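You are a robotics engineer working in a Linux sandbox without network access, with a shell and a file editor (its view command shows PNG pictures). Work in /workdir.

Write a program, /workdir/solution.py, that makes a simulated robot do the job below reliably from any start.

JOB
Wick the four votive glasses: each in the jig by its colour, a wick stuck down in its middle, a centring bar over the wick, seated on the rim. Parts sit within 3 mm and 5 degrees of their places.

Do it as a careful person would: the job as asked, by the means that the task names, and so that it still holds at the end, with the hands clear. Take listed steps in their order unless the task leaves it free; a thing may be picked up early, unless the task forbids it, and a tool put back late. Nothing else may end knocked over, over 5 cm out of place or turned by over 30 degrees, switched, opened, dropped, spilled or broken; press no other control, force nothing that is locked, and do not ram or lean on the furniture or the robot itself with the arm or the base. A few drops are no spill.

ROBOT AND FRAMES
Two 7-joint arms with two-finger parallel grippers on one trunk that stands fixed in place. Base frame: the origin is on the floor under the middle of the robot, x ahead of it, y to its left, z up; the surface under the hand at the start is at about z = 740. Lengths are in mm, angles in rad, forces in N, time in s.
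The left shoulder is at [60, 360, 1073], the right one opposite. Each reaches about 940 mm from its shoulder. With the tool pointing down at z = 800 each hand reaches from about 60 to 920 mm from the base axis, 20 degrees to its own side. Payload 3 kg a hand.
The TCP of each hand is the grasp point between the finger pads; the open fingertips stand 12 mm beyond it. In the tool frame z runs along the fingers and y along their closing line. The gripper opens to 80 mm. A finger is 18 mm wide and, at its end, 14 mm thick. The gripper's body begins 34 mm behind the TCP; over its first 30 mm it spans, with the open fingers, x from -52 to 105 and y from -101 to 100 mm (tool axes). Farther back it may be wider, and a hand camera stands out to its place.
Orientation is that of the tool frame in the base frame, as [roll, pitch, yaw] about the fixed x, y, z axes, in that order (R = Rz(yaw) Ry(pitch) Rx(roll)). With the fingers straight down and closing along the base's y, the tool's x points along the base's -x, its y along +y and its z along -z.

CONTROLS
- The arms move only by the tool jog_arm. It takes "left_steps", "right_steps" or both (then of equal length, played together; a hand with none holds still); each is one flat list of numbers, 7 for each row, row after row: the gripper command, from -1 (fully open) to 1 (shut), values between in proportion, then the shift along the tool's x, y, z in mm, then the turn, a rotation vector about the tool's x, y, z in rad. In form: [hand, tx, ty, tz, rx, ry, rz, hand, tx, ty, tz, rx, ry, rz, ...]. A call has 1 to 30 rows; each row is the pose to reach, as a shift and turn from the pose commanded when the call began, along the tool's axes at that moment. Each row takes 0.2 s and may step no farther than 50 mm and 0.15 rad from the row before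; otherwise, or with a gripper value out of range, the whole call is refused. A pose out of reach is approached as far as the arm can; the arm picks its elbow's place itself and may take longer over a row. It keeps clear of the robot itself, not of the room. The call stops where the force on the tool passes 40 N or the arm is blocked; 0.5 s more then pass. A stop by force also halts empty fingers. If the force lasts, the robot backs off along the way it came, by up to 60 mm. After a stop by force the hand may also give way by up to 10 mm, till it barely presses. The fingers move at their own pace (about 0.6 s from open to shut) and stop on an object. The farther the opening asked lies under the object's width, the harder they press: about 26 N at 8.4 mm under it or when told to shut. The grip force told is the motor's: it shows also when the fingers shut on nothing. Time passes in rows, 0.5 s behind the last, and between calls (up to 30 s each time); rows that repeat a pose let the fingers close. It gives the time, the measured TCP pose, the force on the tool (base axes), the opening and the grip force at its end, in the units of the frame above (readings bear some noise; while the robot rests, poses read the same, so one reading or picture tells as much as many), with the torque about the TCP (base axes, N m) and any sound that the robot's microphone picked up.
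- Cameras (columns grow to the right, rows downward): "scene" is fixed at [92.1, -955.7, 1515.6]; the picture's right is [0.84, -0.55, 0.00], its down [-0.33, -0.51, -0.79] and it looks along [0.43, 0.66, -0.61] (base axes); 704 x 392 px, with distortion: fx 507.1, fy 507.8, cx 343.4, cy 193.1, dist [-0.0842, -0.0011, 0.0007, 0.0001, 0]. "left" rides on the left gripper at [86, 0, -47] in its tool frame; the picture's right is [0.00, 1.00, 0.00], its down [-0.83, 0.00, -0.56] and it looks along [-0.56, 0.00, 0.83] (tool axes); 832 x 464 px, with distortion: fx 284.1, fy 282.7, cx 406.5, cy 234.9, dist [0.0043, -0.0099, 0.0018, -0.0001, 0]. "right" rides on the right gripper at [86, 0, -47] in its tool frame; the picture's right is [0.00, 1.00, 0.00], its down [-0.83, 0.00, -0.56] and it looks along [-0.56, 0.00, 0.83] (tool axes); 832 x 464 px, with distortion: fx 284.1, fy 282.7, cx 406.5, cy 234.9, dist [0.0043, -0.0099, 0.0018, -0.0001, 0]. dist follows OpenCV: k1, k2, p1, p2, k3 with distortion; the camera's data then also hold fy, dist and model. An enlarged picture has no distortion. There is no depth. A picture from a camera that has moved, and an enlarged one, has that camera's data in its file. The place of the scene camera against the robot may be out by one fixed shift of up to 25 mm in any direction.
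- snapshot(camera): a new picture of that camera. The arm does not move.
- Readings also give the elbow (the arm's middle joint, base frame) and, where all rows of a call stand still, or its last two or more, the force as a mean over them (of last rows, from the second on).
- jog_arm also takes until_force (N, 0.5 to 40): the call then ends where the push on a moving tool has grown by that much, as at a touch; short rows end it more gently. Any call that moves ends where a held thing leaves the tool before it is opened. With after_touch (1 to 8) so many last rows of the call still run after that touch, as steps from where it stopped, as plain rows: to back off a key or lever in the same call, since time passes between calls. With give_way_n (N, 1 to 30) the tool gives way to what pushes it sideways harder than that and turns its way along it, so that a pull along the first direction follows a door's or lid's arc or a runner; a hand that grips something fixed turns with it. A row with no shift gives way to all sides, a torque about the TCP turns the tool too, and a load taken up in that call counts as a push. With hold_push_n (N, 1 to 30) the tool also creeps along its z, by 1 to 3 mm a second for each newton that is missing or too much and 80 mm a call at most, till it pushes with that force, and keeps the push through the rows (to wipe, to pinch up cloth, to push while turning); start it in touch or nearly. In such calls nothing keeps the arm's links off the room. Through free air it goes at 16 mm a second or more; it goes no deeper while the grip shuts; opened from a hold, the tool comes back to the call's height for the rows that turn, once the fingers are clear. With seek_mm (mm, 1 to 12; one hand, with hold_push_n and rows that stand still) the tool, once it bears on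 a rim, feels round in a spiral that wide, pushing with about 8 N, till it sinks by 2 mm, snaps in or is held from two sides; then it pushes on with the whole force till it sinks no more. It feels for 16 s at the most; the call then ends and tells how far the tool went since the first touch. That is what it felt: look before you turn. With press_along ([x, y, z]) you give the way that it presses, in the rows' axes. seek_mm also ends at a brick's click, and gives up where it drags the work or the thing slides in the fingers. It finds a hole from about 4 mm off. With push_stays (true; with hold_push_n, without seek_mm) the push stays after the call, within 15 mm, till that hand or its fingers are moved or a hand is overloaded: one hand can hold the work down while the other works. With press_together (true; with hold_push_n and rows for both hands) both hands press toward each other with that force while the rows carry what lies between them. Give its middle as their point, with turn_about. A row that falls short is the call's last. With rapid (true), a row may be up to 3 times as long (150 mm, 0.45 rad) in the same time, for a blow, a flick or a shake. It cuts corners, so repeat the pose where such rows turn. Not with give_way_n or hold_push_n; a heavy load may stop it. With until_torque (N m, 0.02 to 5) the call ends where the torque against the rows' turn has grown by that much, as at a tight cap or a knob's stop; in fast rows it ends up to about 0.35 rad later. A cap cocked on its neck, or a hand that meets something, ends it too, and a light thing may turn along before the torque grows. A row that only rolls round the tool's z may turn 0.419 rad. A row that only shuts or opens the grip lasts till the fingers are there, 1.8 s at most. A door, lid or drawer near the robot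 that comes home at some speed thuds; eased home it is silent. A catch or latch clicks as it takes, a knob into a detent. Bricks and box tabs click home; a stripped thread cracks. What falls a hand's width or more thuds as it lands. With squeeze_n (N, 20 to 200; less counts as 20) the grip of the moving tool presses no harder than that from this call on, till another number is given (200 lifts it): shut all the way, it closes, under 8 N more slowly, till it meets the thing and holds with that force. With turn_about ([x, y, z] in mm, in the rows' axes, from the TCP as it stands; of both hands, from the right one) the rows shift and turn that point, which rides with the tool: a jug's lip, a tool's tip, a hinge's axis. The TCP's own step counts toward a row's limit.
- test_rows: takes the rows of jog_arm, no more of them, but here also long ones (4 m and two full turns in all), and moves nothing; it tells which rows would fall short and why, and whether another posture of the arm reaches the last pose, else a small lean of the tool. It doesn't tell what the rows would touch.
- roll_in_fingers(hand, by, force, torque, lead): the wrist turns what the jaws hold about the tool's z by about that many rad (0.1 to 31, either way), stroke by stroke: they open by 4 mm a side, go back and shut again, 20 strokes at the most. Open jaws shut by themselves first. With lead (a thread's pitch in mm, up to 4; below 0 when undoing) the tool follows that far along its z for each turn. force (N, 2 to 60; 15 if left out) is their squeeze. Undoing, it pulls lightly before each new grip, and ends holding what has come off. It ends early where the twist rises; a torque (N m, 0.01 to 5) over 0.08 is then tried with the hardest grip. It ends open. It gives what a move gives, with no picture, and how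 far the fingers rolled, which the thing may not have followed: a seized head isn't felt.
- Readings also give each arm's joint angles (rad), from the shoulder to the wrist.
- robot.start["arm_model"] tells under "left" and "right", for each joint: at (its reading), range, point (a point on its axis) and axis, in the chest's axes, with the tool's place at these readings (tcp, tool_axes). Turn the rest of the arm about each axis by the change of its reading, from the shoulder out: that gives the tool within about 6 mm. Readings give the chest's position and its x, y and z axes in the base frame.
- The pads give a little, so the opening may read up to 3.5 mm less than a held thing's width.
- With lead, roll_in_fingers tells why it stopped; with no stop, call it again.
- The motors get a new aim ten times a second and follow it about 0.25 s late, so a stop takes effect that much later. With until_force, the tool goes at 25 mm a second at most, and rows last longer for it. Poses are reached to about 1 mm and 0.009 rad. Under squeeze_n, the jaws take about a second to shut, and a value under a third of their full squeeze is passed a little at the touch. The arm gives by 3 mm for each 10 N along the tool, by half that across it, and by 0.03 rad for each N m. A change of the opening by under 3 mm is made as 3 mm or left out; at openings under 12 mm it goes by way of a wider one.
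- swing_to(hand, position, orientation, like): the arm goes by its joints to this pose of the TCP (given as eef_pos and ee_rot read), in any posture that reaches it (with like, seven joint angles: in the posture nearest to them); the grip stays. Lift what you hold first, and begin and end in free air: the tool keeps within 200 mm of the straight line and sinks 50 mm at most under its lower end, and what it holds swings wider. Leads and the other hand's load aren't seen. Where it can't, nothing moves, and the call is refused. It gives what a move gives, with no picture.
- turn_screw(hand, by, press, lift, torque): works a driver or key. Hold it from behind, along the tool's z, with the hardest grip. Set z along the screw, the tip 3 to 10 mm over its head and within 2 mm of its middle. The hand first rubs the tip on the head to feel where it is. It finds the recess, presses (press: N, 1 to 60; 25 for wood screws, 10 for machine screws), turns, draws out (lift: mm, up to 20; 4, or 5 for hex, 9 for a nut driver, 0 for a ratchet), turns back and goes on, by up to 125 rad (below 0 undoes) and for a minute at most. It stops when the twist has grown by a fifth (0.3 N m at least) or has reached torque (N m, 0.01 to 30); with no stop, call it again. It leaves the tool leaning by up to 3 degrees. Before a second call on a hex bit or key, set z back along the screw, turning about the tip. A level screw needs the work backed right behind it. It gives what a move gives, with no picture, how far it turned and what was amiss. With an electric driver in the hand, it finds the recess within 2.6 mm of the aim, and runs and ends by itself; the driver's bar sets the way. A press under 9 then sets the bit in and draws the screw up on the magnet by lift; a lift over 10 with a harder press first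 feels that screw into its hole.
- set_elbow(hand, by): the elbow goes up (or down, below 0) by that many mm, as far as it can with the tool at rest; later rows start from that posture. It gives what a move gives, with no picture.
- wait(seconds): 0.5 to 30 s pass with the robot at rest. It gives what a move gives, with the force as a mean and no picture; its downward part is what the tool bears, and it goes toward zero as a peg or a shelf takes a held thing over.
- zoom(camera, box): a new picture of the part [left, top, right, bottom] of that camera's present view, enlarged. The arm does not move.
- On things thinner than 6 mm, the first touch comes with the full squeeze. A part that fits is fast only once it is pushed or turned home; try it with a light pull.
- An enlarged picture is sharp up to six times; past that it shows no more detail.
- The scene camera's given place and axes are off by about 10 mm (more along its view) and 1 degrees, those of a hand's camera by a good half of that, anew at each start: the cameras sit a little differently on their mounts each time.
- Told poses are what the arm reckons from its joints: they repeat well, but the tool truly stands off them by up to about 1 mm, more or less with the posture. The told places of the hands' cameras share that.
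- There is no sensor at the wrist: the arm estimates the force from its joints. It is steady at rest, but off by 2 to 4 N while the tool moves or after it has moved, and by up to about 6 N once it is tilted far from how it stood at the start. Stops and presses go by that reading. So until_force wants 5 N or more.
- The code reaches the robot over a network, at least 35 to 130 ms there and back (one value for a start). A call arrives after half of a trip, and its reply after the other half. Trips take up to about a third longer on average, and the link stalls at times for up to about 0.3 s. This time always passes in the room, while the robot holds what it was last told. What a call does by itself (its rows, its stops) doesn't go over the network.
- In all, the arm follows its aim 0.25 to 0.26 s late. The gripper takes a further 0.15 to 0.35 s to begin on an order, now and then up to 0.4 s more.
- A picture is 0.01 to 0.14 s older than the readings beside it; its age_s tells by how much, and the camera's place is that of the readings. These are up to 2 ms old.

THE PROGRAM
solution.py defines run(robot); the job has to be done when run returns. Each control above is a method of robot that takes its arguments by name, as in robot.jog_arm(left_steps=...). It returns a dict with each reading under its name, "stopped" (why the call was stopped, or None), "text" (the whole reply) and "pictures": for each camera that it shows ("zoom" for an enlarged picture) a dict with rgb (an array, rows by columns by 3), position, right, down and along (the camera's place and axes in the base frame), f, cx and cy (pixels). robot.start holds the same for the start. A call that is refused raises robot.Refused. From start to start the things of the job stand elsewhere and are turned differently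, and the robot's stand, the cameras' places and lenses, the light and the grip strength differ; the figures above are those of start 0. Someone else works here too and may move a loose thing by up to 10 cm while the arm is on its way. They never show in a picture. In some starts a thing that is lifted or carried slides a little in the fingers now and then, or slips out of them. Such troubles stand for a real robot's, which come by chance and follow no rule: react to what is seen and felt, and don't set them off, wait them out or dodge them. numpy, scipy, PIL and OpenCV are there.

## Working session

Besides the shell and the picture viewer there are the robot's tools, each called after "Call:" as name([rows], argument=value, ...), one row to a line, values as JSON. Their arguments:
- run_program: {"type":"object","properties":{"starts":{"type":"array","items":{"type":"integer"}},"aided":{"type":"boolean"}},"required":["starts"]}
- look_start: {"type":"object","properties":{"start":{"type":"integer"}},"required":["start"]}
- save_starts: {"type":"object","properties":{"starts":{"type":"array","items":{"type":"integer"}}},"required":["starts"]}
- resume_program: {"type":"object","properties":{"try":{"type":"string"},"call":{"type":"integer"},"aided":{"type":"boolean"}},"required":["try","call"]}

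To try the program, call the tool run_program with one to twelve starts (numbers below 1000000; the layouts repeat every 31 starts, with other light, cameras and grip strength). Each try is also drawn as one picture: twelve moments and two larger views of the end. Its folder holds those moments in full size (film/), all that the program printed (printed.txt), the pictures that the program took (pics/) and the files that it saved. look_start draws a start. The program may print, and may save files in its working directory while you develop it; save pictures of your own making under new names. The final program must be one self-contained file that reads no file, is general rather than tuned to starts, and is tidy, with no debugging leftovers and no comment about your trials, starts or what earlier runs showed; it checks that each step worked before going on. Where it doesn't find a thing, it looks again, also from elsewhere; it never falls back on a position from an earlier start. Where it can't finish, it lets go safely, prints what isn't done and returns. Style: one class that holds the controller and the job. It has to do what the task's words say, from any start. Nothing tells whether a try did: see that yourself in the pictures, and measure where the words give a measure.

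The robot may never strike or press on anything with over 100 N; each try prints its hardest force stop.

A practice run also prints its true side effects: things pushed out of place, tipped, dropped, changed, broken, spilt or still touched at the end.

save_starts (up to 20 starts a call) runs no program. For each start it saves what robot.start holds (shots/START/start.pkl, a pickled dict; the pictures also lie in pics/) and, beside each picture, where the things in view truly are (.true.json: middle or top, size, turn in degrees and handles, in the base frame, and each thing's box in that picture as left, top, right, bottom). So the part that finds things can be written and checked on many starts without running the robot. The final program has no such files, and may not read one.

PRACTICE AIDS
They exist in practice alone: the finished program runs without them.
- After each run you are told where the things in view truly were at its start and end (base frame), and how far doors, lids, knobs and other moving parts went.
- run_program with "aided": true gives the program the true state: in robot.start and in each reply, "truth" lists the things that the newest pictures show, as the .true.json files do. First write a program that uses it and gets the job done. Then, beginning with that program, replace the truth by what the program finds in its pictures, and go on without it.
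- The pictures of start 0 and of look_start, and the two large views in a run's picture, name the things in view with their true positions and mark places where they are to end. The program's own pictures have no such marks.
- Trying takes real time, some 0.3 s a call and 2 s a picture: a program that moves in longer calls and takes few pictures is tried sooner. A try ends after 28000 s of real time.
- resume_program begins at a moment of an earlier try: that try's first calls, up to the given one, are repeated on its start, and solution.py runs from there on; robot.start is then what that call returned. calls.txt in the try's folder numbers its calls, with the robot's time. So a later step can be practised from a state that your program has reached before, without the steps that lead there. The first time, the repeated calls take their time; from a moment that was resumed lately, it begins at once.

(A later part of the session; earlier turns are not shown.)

```bash
cd /workdir; sed -n 1,370p src/p4.py
```

```text
# ---------------------------------------------------------------- the job

class Setback(Exception):
    """A step did not work out; `near` is where a thing has to be looked for because of it."""

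    def __init__(self, reason, near=None):
        super().__init__(reason)
        self.near = near


class VotiveJob:
    """Drives both arms and wicks the four glasses."""

    def __init__(self, robot):
        self.robot = robot
        self.reading = start = robot.start
        self.arms = {}
        for hand in HANDS:
            arm = self.arms[hand] = arm_measures(start["arm_model"][hand], start["chest position"])
            arm.R, arm.p = self.measured(hand)
            arm.opening, arm.rows, arm.held, arm.jig = self.width(hand), [], None, None
            picture = self.ask("snapshot", camera=hand)["pictures"][hand]
            arm.camera = Record(offset=arm.p - tool_frame_of(picture)[1], mount=np.zeros(6))
        self.jig = self.leaflet = self.board = None
        self.loose, self.pockets = [], []

    def ask(self, control, **arguments):
        """Call a control that moves nothing, again if the call is broken off."""
        for _ in range(4):
            try:
                return getattr(self.robot, control)(**arguments)
            except self.robot.Refused:
                continue
        raise Setback(f"the robot does not answer to {control}")

    # ------------------------------------------------------------ moving
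    # The add_ methods queue rows of [pose, opening] for a hand, and `go` runs them.

    def measured(self, hand):
        return (Rotation.from_euler("xyz", self.reading[f"{hand}_ee_rot"]).as_matrix(),
                np.array(self.reading[f"{hand}_eef_pos"], float))

    def width(self, hand):
        return self.reading[f"{hand}_gripper_width"]

    def pose(self, hand):
        """Where the hand's queue ends, with the yaw counted as the wrist is wound."""
        arm = self.arms[hand]
        if arm.rows:
            return arm.rows[-1][:6].copy()
        span = arm.p - arm.shoulder
        wound = (np.arctan2(span[1], span[0])
                 + arm.roll_sign * self.reading[f"{hand}_joint angles"][6])
        yaw, lean, tilt = tool_angles(arm.R)
        return np.r_[arm.p, wound + wrap(yaw - wound), lean, tilt]

    def add_move(self, hand, corners, step=20.0):
        """Go along straight lines through the corners, by up to `step` mm a row."""
        arm, path = self.arms[hand], np.vstack([self.pose(hand), corners])
        legs = np.diff(path, axis=0)
        marks = np.r_[0, np.cumsum(np.maximum(np.linalg.norm(legs[:, :3], axis=1) / step,
                                              np.linalg.norm(legs[:, 3:], axis=1) / 0.13))]
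        for at in np.linspace(0, marks[-1], int(np.ceil(marks[-1] - 0.01)) + 1)[1:]:
            arm.rows.append(np.r_[[np.interp(at, marks, column) for column in path.T], arm.opening])

    def add_rest(self, hand, count=1):
        self.arms[hand].rows += [np.r_[self.pose(hand), self.arms[hand].opening]] * count

    def add_grip(self, hand, opening):
        self.arms[hand].opening = opening
        self.add_rest(hand)

    def go(self, hand, slack=8.0, **options):
        """Run the queued rows; with jog_arm's options for touch, tells if they ended early."""
        arm = self.arms[hand]
        rows, arm.rows = np.array(arm.rows), []
        for batch in np.array_split(rows, -(-len(rows) // ROWS_PER_CALL)):
            self.jog(hand, batch, options)
            self.check_hold(hand)
            stopped, short = self.reading["stopped"], np.linalg.norm(arm.p - batch[-1, :3])
            if options and (stopped or short > 3):
                return True
            if stopped or short > slack:
                raise Setback(f"the {hand} arm did not get there ({stopped or 'it fell short'})")
        return False

    def jog(self, hand, rows, options):
        arm = self.arms[hand]
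        steps = np.c_[np.clip(1 - 2 * rows[:, 6] / FULL_OPENING, -1, 1),
                      (rows[:, :3] - arm.p) @ arm.R,
                      Rotation.from_matrix(arm.R.T @ tool_axes(rows)).as_rotvec()].round(5)
        try:
            self.reading = self.robot.jog_arm(**{f"{hand}_steps": steps.ravel().tolist()}, **options)
        except self.robot.Refused:
            self.reading = self.ask("wait", seconds=0.5)
        self.track(hand, rows[-1, :6])

    def track(self, hand, asked):
        """Rows count from the commanded pose, which the readings tell only with some scatter."""
        arm, (R, p) = self.arms[hand], self.measured(hand)
        shift = p - asked[:3]
        twist = Rotation.from_matrix(R @ tool_axes(asked).T).as_rotvec()
        arm.p = p if self.reading["stopped"] or np.linalg.norm(shift) > 3 else asked[:3] + shift / 2
        arm.R = R if np.linalg.norm(twist) > 0.025 else (
            Rotation.from_rotvec(twist / 5).as_matrix() @ tool_axes(asked))

    def lower(self, hand, depth, force=7.0, step=3.0):
        """Go on straight down, at most by `depth`; tells whether something was touched."""
        self.add_move(hand, raised(self.pose(hand), -depth), step)
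        return self.go(hand, until_force=force)

    def press(self, hand, force, rows, **options):
        """Push straight down for so many rows; gives the push that is felt at the end."""
        self.add_rest(hand, rows)
        self.go(hand, hold_push_n=force, press_along=(-self.arms[hand].R[2]).tolist(), **options)
        return self.reading[f"{hand}_contact_force"][2]

    def await_fingers(self, hand):
        opening = self.arms[hand].opening
        for _ in range(3):
            if (self.reading[f"{hand}_gripper_force"] > 10 if opening == 0
                    else abs(self.width(hand) - opening) < 3.5):
                return
            self.add_rest(hand)
            self.go(hand)

    def set_opening(self, hand, opening):
        self.add_grip(hand, opening)
        self.go(hand)
        self.await_fingers(hand)

    def blocks(self, without=()):
        found = [block for t in self.loose + self.placed() if not any(t is w for w in without)
                 for block in blocks_of(t)]
        if self.board:
            found.append(self.board)
        if self.jig:
            found.append(make_block(self.jig.p, heading(self.jig.R), JIG_HALF, 0, JIG_HEIGHT))
            found.append(make_block(self.jig.p, heading(self.jig.R), (14, JIG_HALF[1] + 24), 0, 8))
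        if self.leaflet:
            R, p = self.leaflet.R, self.leaflet.p
            found.append(make_block(p + R[:, 0] * LEAFLET_DEPTH / 2, heading(R),
                                    (LEAFLET_DEPTH / 2, LEAFLET_HALF), 4,
                                    LEAFLET_LENGTH * np.cos(LEAFLET_LEAN) + 6, LEAFLET_LEAN))
        return found

    def clearance(self, hand, poses, opening, without=(), held=None):
        """For each pose, the least gap of hand, forearm and held thing to all else."""
        stance, shape = posture(self.arms[hand], poses), hand_balls(opening)
        fingertips = shape[:, 2] > -5
        if held:
            extra = thing_balls(held.kind)
            shape = np.vstack([shape, np.c_[extra[:, :3] @ held.R.T + held.p, extra[:, 3]]])
        limb = [stance.wrist + k * stance.hinge for k in (-45, 45)]
        limb += [stance.wrist + k * (stance.elbow - stance.wrist) for k in (0.2, 0.4, 0.6)]
        centres = np.concatenate([shape[:, :3] @ np.swapaxes(tool_axes(poses), 1, 2)
                                  + poses[:, None, :3], np.stack(limb, 1)], 1)
        radii = np.r_[shape[:, 3], np.full(len(limb), 66.0)]
        gaps = centres[..., 2] - TABLE_Z
        gaps[:, np.flatnonzero(fingertips)] += 20
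        for block in self.blocks(without):
            low = centres[..., 2] - radii < block.top + 25
            gaps[low] = np.minimum(gaps[low], gaps_to_block(centres[low], block))
        return (gaps - radii).min(1)

    def handiest(self, hand, poses, opening, without=(), limit=np.inf):
        """The least awkward of the poses that are in reach and clear, with its cost, or None."""
        arm, stance = self.arms[hand], posture(self.arms[hand], poses)
        twist = np.abs(stance.roll - 0.4 * np.mean(arm.roll_range))
        stretch = np.interp(stance.spare, (2, 6, 18), (1.2, 0.5, 0))
        cost = np.abs(poses[:, 4:]) @ (3, 6) + 0.25 * twist + stretch
        waiting, best, count = np.argsort(cost), None, 8
        while len(waiting := waiting[stance.possible[waiting] & (cost[waiting] < limit)]):
            tried, waiting, count = waiting[:count], waiting[count:], 3 * count
            gaps = self.clearance(hand, poses[tried], opening, without)
            total = cost[tried] + np.where(gaps < 1.5, np.inf, 0.1 * np.maximum(10 - gaps, 0))
            if total.min() < limit:
                limit = total.min()
                best = Record(pose=poses[tried[total.argmin()]], cost=limit)
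        return best

    def travel(self, hand, goal, opening=None, rest=1):
        """Go to a pose, rising on the way as far as the things in between call for."""
        arm, start, goal = self.arms[hand], self.pose(hand), np.array(goal, float)
        opening = arm.opening if opening is None else opening
        if np.abs(goal - start) @ (1, 1, 1, 50, 50, 50) + abs(opening - arm.opening) < 3:
            return
        distance = np.linalg.norm(goal[:2] - start[:2])
        count = 3 + int(max(distance / 10, np.linalg.norm(goal[3:] - start[3:]) / 0.08))
        path, needed = np.linspace(start, goal, count), np.zeros(count)
        if not arm.held and distance > 30:
            path[:, 2] = np.maximum(path[:, 2], TABLE_Z + WICK_HEIGHT + 40)
        low = np.arange(count)
        for _ in range(60):
            gaps = self.clearance(hand, path[low], max(opening, self.width(hand)), held=arm.held)
            low, gaps = low[gaps < 15], gaps[gaps < 15]
            if not len(low):
                break
            path[low, 2] += np.maximum(16 - gaps, 4)
            needed[low] = path[low, 2]
        away = np.abs(np.subtract.outer(*[np.linspace(0, distance, count)] * 2))
        path[:, 2] = np.maximum(path[:, 2], (needed - 0.4 * np.maximum(away - 20, 0)).max(1))
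        if path[0, 2] > start[2] + 3:
            self.add_move(hand, path[0], 25.0)
            self.add_rest(hand)
        arm.opening = opening
        self.add_move(hand, path, 46.0)
        self.add_move(hand, goal, 32.0)
        self.add_rest(hand, rest)
        self.go(hand)
        self.await_fingers(hand)

    def make_way_for(self, hand):
        other = HANDS[1 - HANDS.index(hand)]
        if np.linalg.norm(self.arms[other].p - HOME[other][:3]) > 10:
            self.travel(other, HOME[other])

    # ------------------------------------------------------------ looking

    def look(self, hand, around=None, margin=40.0):
        """A view from a hand's camera: all of it, or enlarged round some points."""
        camera = self.arms[hand].camera
        if around is None:
            picture = self.ask("snapshot", camera=hand)["pictures"][hand]
            camera.wide = make_view(picture, camera, self.width(hand))
            return camera.wide
        R, p = self.measured(hand)
        wide, around = Record(**{**vars(camera.wide), "R": R, "p": p}), np.atleast_2d(around)
        pixels = project(wide, around)
        pad = np.array([[margin * scale_at(wide, point)] for point in around])
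        size = np.array(wide.image.shape[1::-1])
        low = np.clip((pixels - pad).min(0), 0, size - 80)
        high = np.clip((pixels + pad).max(0), low + 80, size)
        reply = self.ask("zoom", camera=hand, box=[int(k) for k in (*low, *high)])
        return make_view(reply["pictures"]["zoom"], camera, self.width(hand))

    def look_from(self, hand, pose):
        self.make_way_for(hand)
        poses = raised(np.array(pose, float), np.arange(0, 200, 10))
        free = self.clearance(hand, poses, FULL_OPENING) > 15
        self.travel(hand, poses[free.argmax()], FULL_OPENING, rest=5)
        return self.look(hand)

    def find_fixtures(self):
        """Find the jig and the leaflet, and calibrate both cameras on the jig."""
        for shift in ((0, 0), (100, 100), (100, -200), (-60, 150)):
            views = [self.look_from(hand, np.add(LOOKOUTS[hand][0], (*shift, 0, 0, 0, 0)))
                     for hand in HANDS]
            for view in views:
                view.camera.table = table_colour(view)
            self.jig = find_jig(views[1]) or find_jig(views[0])
            if self.jig:
                break
        else:
            raise Setback("the jig was not found")
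        self.leaflet = find_leaflet(views, self.jig)
        close = self.calibrate_camera("right", views[1])
        self.jig = self.arms["right"].jig
        self.pockets = [Record(y=y, colour=colour, stage=0, parts={})
                        for y, colour in zip(POCKET_YS, dot_colours(close, self.jig))]
        self.calibrate_camera("left", views[0])
        self.leaflet = find_leaflet(views, self.jig)

    def calibrate_camera(self, hand, overview):
        """Find how a camera sits, from a far view of the jig and three with the hand turned."""
        arm = self.arms[hand]
        span = (self.jig.p - arm.shoulder)[:2]
        bearing = np.arctan2(span[1], span[0])
        for height, swing in ((170, 1.15), (210, 0.9), (250, 1.3)):
            arm.camera.mount, views = np.zeros(6), [overview]
            for back, rise, yaw in ((20, 0, -swing), (50, -30, 0), (20, 0, swing)):
                at = arm.shoulder[:2] + unit(span) * min(np.linalg.norm(span) - back, 770)
                pose = (*at, TABLE_Z + height + rise, bearing + yaw, 0, 0)
                views.append(self.look_from(hand, pose))
            sightings = [(view, rough) for view in views
                         if len((rough := find_dots(view, self.jig.R, self.jig.p)).dots) >= 2]
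            if len(sightings) >= 3:
                arm.jig = calibrate(sightings)
                if arm.jig.support > 0.5 and np.abs(arm.camera.mount[3:]).max() < 0.06:
                    return views
        raise Setback(f"the {hand} camera could not be calibrated on the jig")

    def placed(self):
        return [thing for pocket in self.pockets for thing in pocket.parts.values()]

    def lacking(self):
        """The kinds of which not all four are known."""
        kinds = [thing.kind for thing in self.loose + self.placed()]
        return [kind for kind in FINDERS if kinds.count(kind) < len(POCKET_YS)]

    def lacking_colours(self):
        return [c for c in TINTS if c not in [t.colour for t in self.loose + self.placed()]]

    def take_stock(self, views):
        """Add the likeliest of the things in some views to the loose ones, till none is lacking."""
        for kind in self.lacking():
            for thing in things_in(views, kind):
                known = [t for t in self.loose + self.placed() if t.kind == kind]
                wanted = 1 if thing.colour else len(POCKET_YS)
                if ([t.colour for t in known].count(thing.colour) < wanted
                        and not any(coincide(t, thing) for t in known)
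                        and not self.on_fixture(thing.p)):
                    self.loose.append(thing)
                    if self.board:
                        thing.p[2] = TABLE_Z + BOARD_HEIGHT * (gaps_to_block(thing.p, self.board) <= 0)

    def survey(self):
        """Look over the table, and again from elsewhere, till all the things are found."""
        for shift in ((0, 0, 0), (-90, 110, -60), (50, -130, -60)):
            if self.lacking():
                hands = HANDS if "glass" in self.lacking() or any(shift) else ["right"]
                views = [self.look_from(hand, np.add(pose, (*shift, 0, 0, 0)))
                         for hand in hands for pose in LOOKOUTS[hand]]
                self.take_stock(views)
                for colour in self.lacking_colours():
                    for point in colour_patches(views, colour)[:1]:
                        self.search(point)

    def search(self, near):
        """Look for what is lacking round a point."""
        hand = min(HANDS, key=lambda h: np.linalg.norm(self.arms[h].shoulder - near))
        shoulder = self.arms[hand].shoulder[:2]
        span = near[:2] - shoulder
        bearing = np.arctan2(span[1], span[0])
        at = shoulder + unit(span) * np.clip(np.linalg.norm(span) - 20, 330, 740)
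        views = [self.look_from(hand, (*at, TABLE_Z + 200, bearing + swing, 0, 0))
                 for swing in (-1.2, 0, 1.2)]
        self.loose += filter(None, [find_stray_glass(views, c) for c in self.lacking_colours()])
        self.take_stock(views)

    def on_fixture(self, point):
        jig = np.abs((point - self.jig.p) @ self.jig.R)
        card = (point - self.leaflet.p) @ self.leaflet.R
        return all(jig[:2] - 8 < JIG_HALF) or (card[0] > 0 and abs(card[1]) < LEAFLET_HALF)

    def sight(self, view, thing, span=12.0):
        """Measure a thing anew near where it was seen last; tells whether it is there."""
        shape = {"glass": glass_outline, "wick": wick_outline, "bar": bar_outline}[thing.kind]
        if thing.kind == "bar" or not upright(thing):
            found = fit([view], shape, sliding(thing.p, thing.R),
                        (span, span, 0.12), (1.2, 1.2, 0.04))
        else:
            found = fit([view], shape, sliding(thing.p), (span, span), (1, 1))
        if found.support < 0.5:
            return False
        thing.R, thing.p = found.R, found.p
        return True

    def sight_held(self, view, held):
        """Measure how a thing sits in the fingers, where it can slide and swing."""
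        def frame(x):
            swing = turn((0, 1, 0), x[..., 2])
            p = PAD_AT + swing @ (held.p - PAD_AT) + x[..., [0, 3, 1]]
            return view.R @ swing @ held.R, view.p + p @ view.R.T
        shape, steps, guesses = {
            "glass": (glass_outline, (1.5, 1.5, 0.04, 2),
                      [(0.7, 0.7, 0.01, 0.7), (12, 26, 0.01, 0.9), (12, 26, 0.3, 0.9)]),
            "wick": (pinched_wick_outline, (1, 2, 0.012, 1), [(0.1, 0.1, 0.4, 2), (0.1, 24, 0.4, 2)]),
            "bar": (bar_outline, (1.2, 1.2, 0.04, 2), [(12, 6, 0.25, 0.9), (30, 12, 0.6, 0.9)]),
        }[held.kind]

        # A freer fit is believed only if it is clearly the better one.
        fits = [fit([view], shape, frame, spans, steps) for spans in guesses]
        found = fits[np.argmax([f.support - 0.13 * k for k, f in enumerate(fits)])]
        if held.kind == "glass" and found is fits[0] and found.support > 0.3:
            return
        if found.support < 0.45:
            raise Setback(f"the {held.kind} has shifted too far in the fingers")
```

```bash
cd /workdir; sed -n 370,745p src/p4.py
```

```text
            raise Setback(f"the {held.kind} has shifted too far in the fingers")
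        held.R, held.p = view.R.T @ found.R, (found.p - view.p) @ view.R

    # ------------------------------------------------------------ taking and leaving

    def best_grasp(self, hand, thing, without=()):
        best = None
        for group in grasps(thing):
            limit = best.cost - group.cost if best else np.inf
            if limit > 0.25 and (found := self.handiest(hand, group.poses, group.opening,
                                                        [thing, *without], limit)):
                best = Record(pose=found.pose, cost=found.cost + group.cost,
                              width=group.width, opening=group.opening)
        return best

    def pick(self, hand, thing):
        """Hover over a loose thing, measure it from close by and take it."""
        self.make_way_for(hand)
        hover = 38 if thing.kind == "bar" else 48
        for looks in range(4):
            grasp = self.best_grasp(hand, thing)
            if grasp is None:
                raise Setback(f"the {hand} hand cannot get at a {thing.kind}")
            above = raised(grasp.pose, hover)
            if looks and np.abs((above - self.pose(hand)) * (1, 1, 1, 30, 30, 30)).max() < 7:
                break
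            self.travel(hand, above, grasp.opening)
            view = self.look(hand, [thing.p, grasp.pose[:3]], 30 if thing.kind == "wick" else 48)
            if not self.sight(view, thing):
                self.forget(thing)
                raise Setback(f"a {thing.kind} is no longer where it was seen", thing.p)
        self.add_move(hand, raised(above, -12))
        self.seize(hand, thing, grasp)

    def pick_again(self, hand, pocket, kind):
        """Take hold of a part where it sits in the jig."""
        thing = pocket.parts[kind]
        grasp = self.best_grasp(hand, thing, pocket.parts.values())
        if grasp is None:
            raise Setback(f"the {hand} hand cannot get at the {kind} at the {pocket.colour} pocket")
        self.make_way_for(hand)
        self.travel(hand, raised(grasp.pose, 44), grasp.opening)
        self.seize(hand, thing, grasp)

    def seize(self, hand, thing, grasp):
        arm = self.arms[hand]
        self.forget(thing)
        self.add_move(hand, grasp.pose, 12.0)
        if thing.kind == "glass" and self.go(hand, until_force=10):
            raise Setback("the fingers came down on something", thing.p)
        self.set_opening(hand, 0)
        if not max(grasp.width - 4, 0.4) < self.width(hand) < grasp.width + 1.5:
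            self.set_opening(hand, grasp.opening)
            raise Setback(f"the fingers did not close on the {thing.kind}", thing.p)

        # Shutting the fingers has centred and squared the thing between them.
        R, p = self.measured(hand)
        crosswise = turn(UP, np.pi / 2 if grasp.width == 2 * BAR_HALF[0] else 0.0)
        standing = tool_axes((0, 0, 0, 0, lean_to_stand(thing.R[:, 2] @ arm.R), 0))
        arm.held = Record(kind=thing.kind, colour=thing.colour, width=grasp.width,
                          R=standing.T @ crosswise, p=(thing.p - p) @ R * (1, 0, 1))

    def forget(self, thing):
        self.loose = [t for t in self.loose if t is not thing]
        for pocket in self.pockets:
            pocket.parts = {kind: t for kind, t in pocket.parts.items() if t is not thing}

    def check_hold(self, hand):
        arm = self.arms[hand]
        if arm.held and self.width(hand) < max(arm.held.width - 6, 0.4):
            kind, arm.held = arm.held.kind, None
            raise Setback(f"a {kind} slipped out of the fingers", arm.p)

    def poses_to_set(self, hand, spot, yaws):
        """The poses that stand the held thing upright on a spot, one for each yaw of the hand."""
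        held = self.arms[hand].held
        lean = np.clip(lean_to_stand(held.R[:, 2]), *LEAN_RANGE)
        poses = grid([0], [0], [0], yaws, [lean], [0]).reshape(-1, 6)
        poses[:, :3] = spot - tool_axes(poses) @ held.p
        return poses

    def release_opening(self, hand):
        return min(self.arms[hand].held.width + 12, FULL_OPENING)

    def best_setting(self, hand, spot, without=(), facing=None):
        """The best of those poses, or None; `facing` is the heading that the thing must have."""
        yaws = np.radians(np.arange(-270, 271, 10.0))
        if facing is not None:
            level = tool_axes(self.poses_to_set(hand, spot, [0])[0]) @ self.arms[hand].held.R
            yaws = wrap(facing - heading(level), np.pi) + np.pi * np.arange(-1, 2)
        best = self.handiest(hand, self.poses_to_set(hand, spot, yaws),
                             self.release_opening(hand), without)
        return best.pose if best else None

    def let_go(self, hand, rise):
        """Open the fingers and rise clear; gives the thing as it was left."""
        arm, (R, p) = self.arms[hand], self.measured(hand)
        opening, held, arm.held = self.release_opening(hand), arm.held, None
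        self.set_opening(hand, opening)
        self.add_move(hand, raised(self.pose(hand), 8))
        self.add_move(hand, raised(self.pose(hand), rise - 8), 25.0)
        self.go(hand, slack=20.0)  # After a push the commanded pose lies under the measured one.
        return Record(kind=held.kind, colour=held.colour, R=turn(UP, heading(R @ held.R)),
                      p=p + R @ held.p)

    def set_aside(self, hand):
        """Stand the held thing on free table before the jig, where the right hand reaches it."""
        held = self.arms[hand].held
        spots = self.jig.p + grid(np.arange(-210, -100, 20.0), np.arange(-300, 241, 20.0),
                                  [0]).reshape(-1, 3)
        room = np.min([gaps_to_block(spots, block) for block in self.blocks()], 0)
        reach = np.max([np.linalg.norm((spots - self.arms[h].shoulder)[:, :2], axis=1)
                        for h in (hand, "right")], 0)
        cost = (np.linalg.norm(spots - self.arms[hand].p, axis=1) + 10 * np.maximum(80 - room, 0)
                + 5 * np.maximum(reach - 700, 0) + 5 * np.maximum(spots[:, 1] - 20, 0))
        facing = heading(self.jig.R) if held.kind == "bar" else None
        for k in np.argsort(cost):
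            pose = self.best_setting(hand, spots[k], facing=facing) if room[k] > 45 else None
            if pose is not None:
                break
        else:
            raise Setback(f"there is no free place for a {held.kind}")
        self.travel(hand, raised(pose, 25))
        self.lower(hand, 33)
        thing = self.let_go(hand, 48)
        thing.p[2] = TABLE_Z
        self.loose.append(thing)

    # ------------------------------------------------------------ the steps

    def seat_of(self, pocket, jig):
        return jig.p + jig.R @ (POCKET_X, pocket.y, POCKET_FLOOR)

    def aim(self, hand, spot, above, step=10.0):
        """Queue the held thing upright to `above` mm over a spot; gives the pose that sets it."""
        pose = self.poses_to_set(hand, spot, [self.pose(hand)[3]])[0]
        self.add_move(hand, raised(pose, above), step)
        return pose

    def none_in_reach(self, kind):
        """Doubt what was seen of a kind, so that it is looked for afresh."""
        doubted = [t for t in self.loose if t.kind == kind]
        self.loose = [t for t in self.loose if t.kind != kind]
        return Setback(f"no {kind} was found within reach", doubted[0].p if doubted else None)

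    def take_easiest(self, kind):
        options = [(self.best_grasp("right", t), t) for t in self.loose if t.kind == kind]
        options = [(grasp.cost + t.p[0] / 1000, t) for grasp, t in options if grasp]
        if not options:
            raise self.none_in_reach(kind)
        self.pick("right", min(options, key=lambda option: option[0])[1])

    def sight_rim(self, view, glass, shape=rim_outline):
        found = fit([view], shape, sliding(glass.p), (4, 4), (0.7, 0.7))
        if found.support > 0.4:
            glass.p = found.p
        return found.support > 0.4

    def seat_glass(self, pockets):
        options = []
        for pocket, glass, hand in itertools.product(pockets, self.loose, HANDS):
            if glass.colour != pocket.colour or (hand == "right" and glass.p[1] > 110):
                continue
            grasp = self.best_grasp(hand, glass)
            span = self.seat_of(pocket, self.jig) - self.arms[hand].shoulder
            direct = np.linalg.norm(span[:2]) < 780 and upright(glass)
            if grasp:
                options.append((grasp.cost + glass.p[0] / 300 + (0 if direct else 0.6),
                                pocket, glass, hand, direct))
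        if not options:
            raise self.none_in_reach("glass")
        _, pocket, glass, hand, direct = min(options, key=lambda option: option[0])
        arm = self.arms[hand]
        self.pick(hand, glass)
        seat = self.seat_of(pocket, arm.jig)
        pose = self.best_setting(hand, seat) if direct else None
        if pose is None:
            self.set_aside(hand)
            return
        depth = JIG_HEIGHT - POCKET_FLOOR
        self.travel(hand, raised(pose, depth + 27))
        view = self.look(hand)
        jig = fit([view], jig_outline, sliding(arm.jig.p, arm.jig.R), (3, 3), (1, 1))
        self.sight_held(view, arm.held)
        if jig.support > 0.3:
            seat = self.seat_of(pocket, jig)
        pose = self.aim(hand, seat, depth + 5)
        self.go(hand)
        self.lower(hand, depth + 12)
        for feeling in ({}, {"seek_mm": 3}, {"seek_mm": 5}):
            if self.measured(hand)[1][2] > pose[2] + 3.5:
                self.press(hand, 12, 8, **feeling)
        if self.measured(hand)[1][2] > pose[2] + 9:
            raise Setback(f"the {pocket.colour} glass did not go into its pocket")
        glass = self.let_go(hand, 55)
        glass.p = seat
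        if not (self.sight_rim(self.look(hand, seat + GLASS_HEIGHT * UP, 45), glass)
                and np.linalg.norm(glass.p - seat) < 2.5):
            raise Setback(f"the {pocket.colour} glass does not sit in its pocket", seat)
        pocket.parts["glass"] = glass
        pocket.stage += 1

    def stick_wick(self, pockets):
        """Press a wick's tab onto the middle of a glass's floor, or shift one that is off it."""
        hand, pocket = "right", pockets[-1]
        arm, glass = self.arms[hand], pocket.parts["glass"]
        floor, depth = GLASS_FLOOR * UP, GLASS_HEIGHT - GLASS_FLOOR
        if "wick" in pocket.parts:
            self.pick_again(hand, pocket, "wick")
            self.add_move(hand, raised(self.pose(hand), 8))
            self.aim(hand, glass.p + floor, 8)
        else:
            self.take_easiest("wick")
            pose = self.best_setting(hand, glass.p + floor, [glass])
            if pose is None:
                self.set_aside(hand)
                return
            self.travel(hand, raised(pose, depth + 20))
            view = self.look(hand, [glass.p + GLASS_HEIGHT * UP, arm.p - 35 * UP], 34)
            if not self.sight_rim(view, glass):
                raise Setback(f"the {pocket.colour} glass is not in its pocket")
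            self.sight_held(view, arm.held)
            pose = self.aim(hand, glass.p + floor, depth + 12)
            self.add_move(hand, raised(pose, 12), 12.0)
        self.go(hand)
        self.set_wick_down(hand, pocket)

    def set_wick_down(self, hand, pocket):
        glass = pocket.parts["glass"]
        unloaded = self.reading[f"{hand}_contact_force"][2]
        if not self.lower(hand, 24, 5.5):
            raise Setback("the wick did not come down on the floor of the glass")
        pressed = any(self.press(hand, WICK_PRESS, 7) - unloaded > WICK_PRESS - 4 for _ in range(3))
        wick = pocket.parts["wick"] = self.let_go(hand, 48)
        view = self.look(hand, [glass.p + GLASS_HEIGHT * UP, wick.p + WICK_HEIGHT * UP], 30)
        self.sight_rim(view, glass)
        end = fit([view], wick_end_outline, sliding(glass.p + GLASS_FLOOR * UP), (14, 14), (0.5, 0.5))
        if end.support < 0.5:
            self.forget(wick)
            raise Setback(f"no wick stands in the {pocket.colour} glass", glass.p)
        wick.p = end.p
        pocket.stage += bool(pressed and np.linalg.norm(end.x) < 2.4)

    def bring_bars_near(self):
        """Bars that can only be reached with a slanting hand are laid nearer to the jig."""
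        for bar in [t for t in self.loose if t.kind == "bar"]:
            grasp = self.best_grasp("right", bar, self.loose)
            if grasp and not suits_laying(grasp.width, grasp.pose) and self.best_grasp("right", bar):
                self.pick("right", bar)
                self.set_aside("right")

    def lay_bar(self, pockets):
        """Thread a bar over a wick and seat it on the rim, or right one that lies askew."""
        hand, pocket = "right", pockets[-1]
        arm, glass, wick = self.arms[hand], pocket.parts["glass"], pocket.parts["wick"]
        rest, square = (GLASS_HEIGHT - BAR_BOSS) * UP, heading(self.jig.R)
        if "bar" in pocket.parts:
            self.pick_again(hand, pocket, "bar")
            self.add_move(hand, raised(self.pose(hand), 8))
            yaw = self.pose(hand)[3]
            pose = self.poses_to_set(hand, glass.p + rest, [yaw + wrap(square - yaw, np.pi)])[0]
            self.add_move(hand, raised(pose, 8), 5.0)
            self.go(hand)
        else:
            self.take_easiest("bar")
            pose = self.best_setting(hand, glass.p + rest, [glass, wick], square)
            if pose is None or not suits_laying(arm.held.width, pose):
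                self.set_aside(hand)
                return
            depth = GLASS_FLOOR + WICK_HEIGHT - rest[2]
            self.travel(hand, raised(pose, depth + 14))
            self.sight_held(self.look(hand, [glass.p + rest, arm.p], 38), arm.held)
            pose = self.aim(hand, glass.p + rest, depth + 8, 7.0)
            if self.lower(hand, depth, 7.0, 5.0) and arm.p[2] > pose[2] + 15:
                raise Setback("the wick did not pass through the bar")
        seated = any(self.press(hand, BAR_PRESS, 7) > BAR_PRESS / 2 for _ in range(3))
        if not seated or abs(self.measured(hand)[1][2] - pose[2]) > 8:
            raise Setback("the bar did not come down on the rim")
        bar = pocket.parts["bar"] = self.let_go(hand, 54)
        bar.p[2] = glass.p[2] + rest[2]
        pocket.stage += self.bar_sits(self.look(hand, [bar.p, wick.p + WICK_HEIGHT * UP], 42), pocket)

    def bar_sits(self, view, pocket):
        glass, bar = pocket.parts["glass"], pocket.parts["bar"]
        self.sight_rim(view, glass, bridged_rim_outline)
        return bool(self.sight(view, bar, 5) and np.linalg.norm((bar.p - glass.p)[:2]) < 2.2
                    and abs(wrap(heading(bar.R) - heading(self.jig.R), np.pi)) < 0.06)

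    def inspect(self):
        """Withdraw the hand and check all four from above."""
        seats = np.array([self.seat_of(pocket, self.jig) for pocket in self.pockets])
        self.travel("right", (*(seats.mean(0) + (-40, -40, 230)), 0, 0, 0))
        view = self.look("right", seats + GLASS_HEIGHT * UP, 45)
        for pocket in self.pockets:
            if pocket.stage == len(STAGES) and not self.bar_sits(view, pocket):
                pocket.stage -= 1

    # ------------------------------------------------------------ the whole

    def withdraw(self):
        """Lift both hands clear of the work, and put down what they hold."""
        for hand, arm in self.arms.items():
            arm.rows = []
            if arm.p[2] < TABLE_Z + 130:
                self.add_move(hand, raised(self.pose(hand), 40), 15.0)
                self.go(hand)
            if arm.held:
                self.set_aside(hand)

    def recover(self, setback):
        self.withdraw()
        if setback.near is not None:
            self.search(setback.near)
        self.survey()

    def advance(self):
        """Take the next step: all the glasses first, then the wicks, then the bars."""
        stage = min(pocket.stage for pocket in self.pockets)
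        waiting = [pocket for pocket in self.pockets if pocket.stage == stage]
        step = (self.seat_glass, self.stick_wick, self.lay_bar)[stage]
        if step == self.stick_wick and len(waiting) == len(self.pockets):
            self.bring_bars_near()
        step(waiting)
        if self.done():
            self.inspect()

    def done(self):
        return all(pocket.stage == len(STAGES) for pocket in self.pockets)

    def work(self):
        self.find_fixtures()
        self.survey()
        self.board = board_under([t.p for t in self.loose if t.kind == "wick"])
        setbacks, last = [], None
        for _ in range(40):
            try:
                if last:
                    self.recover(last)
                    last = None
                if self.done():
                    return
                self.advance()
            except Setback as setback:
                last = setback
                setbacks.append(str(setback))
                if setbacks.count(str(setback)) > 3 or len(setbacks) > 10:
                    raise
                print(f"Trying again: {setback}.")
        raise Setback("too many steps had to be repeated")

    def run(self):
        try:
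            self.work()
        except Setback as setback:
            print(f"Giving up: {setback}.")
            try:
                self.withdraw()
            except Setback as another:
                print(f"Could not withdraw: {another}.")
        if not self.pockets:
            print("Nothing of the job is done.")
        elif self.done():
            print("All four glasses are wicked.")
        for pocket in self.pockets:
            if pocket.stage < len(STAGES):
                print(f"Not done at the {pocket.colour} pocket: {', '.join(STAGES[pocket.stage:])}.")


def run(robot):
    VotiveJob(robot).run()
```

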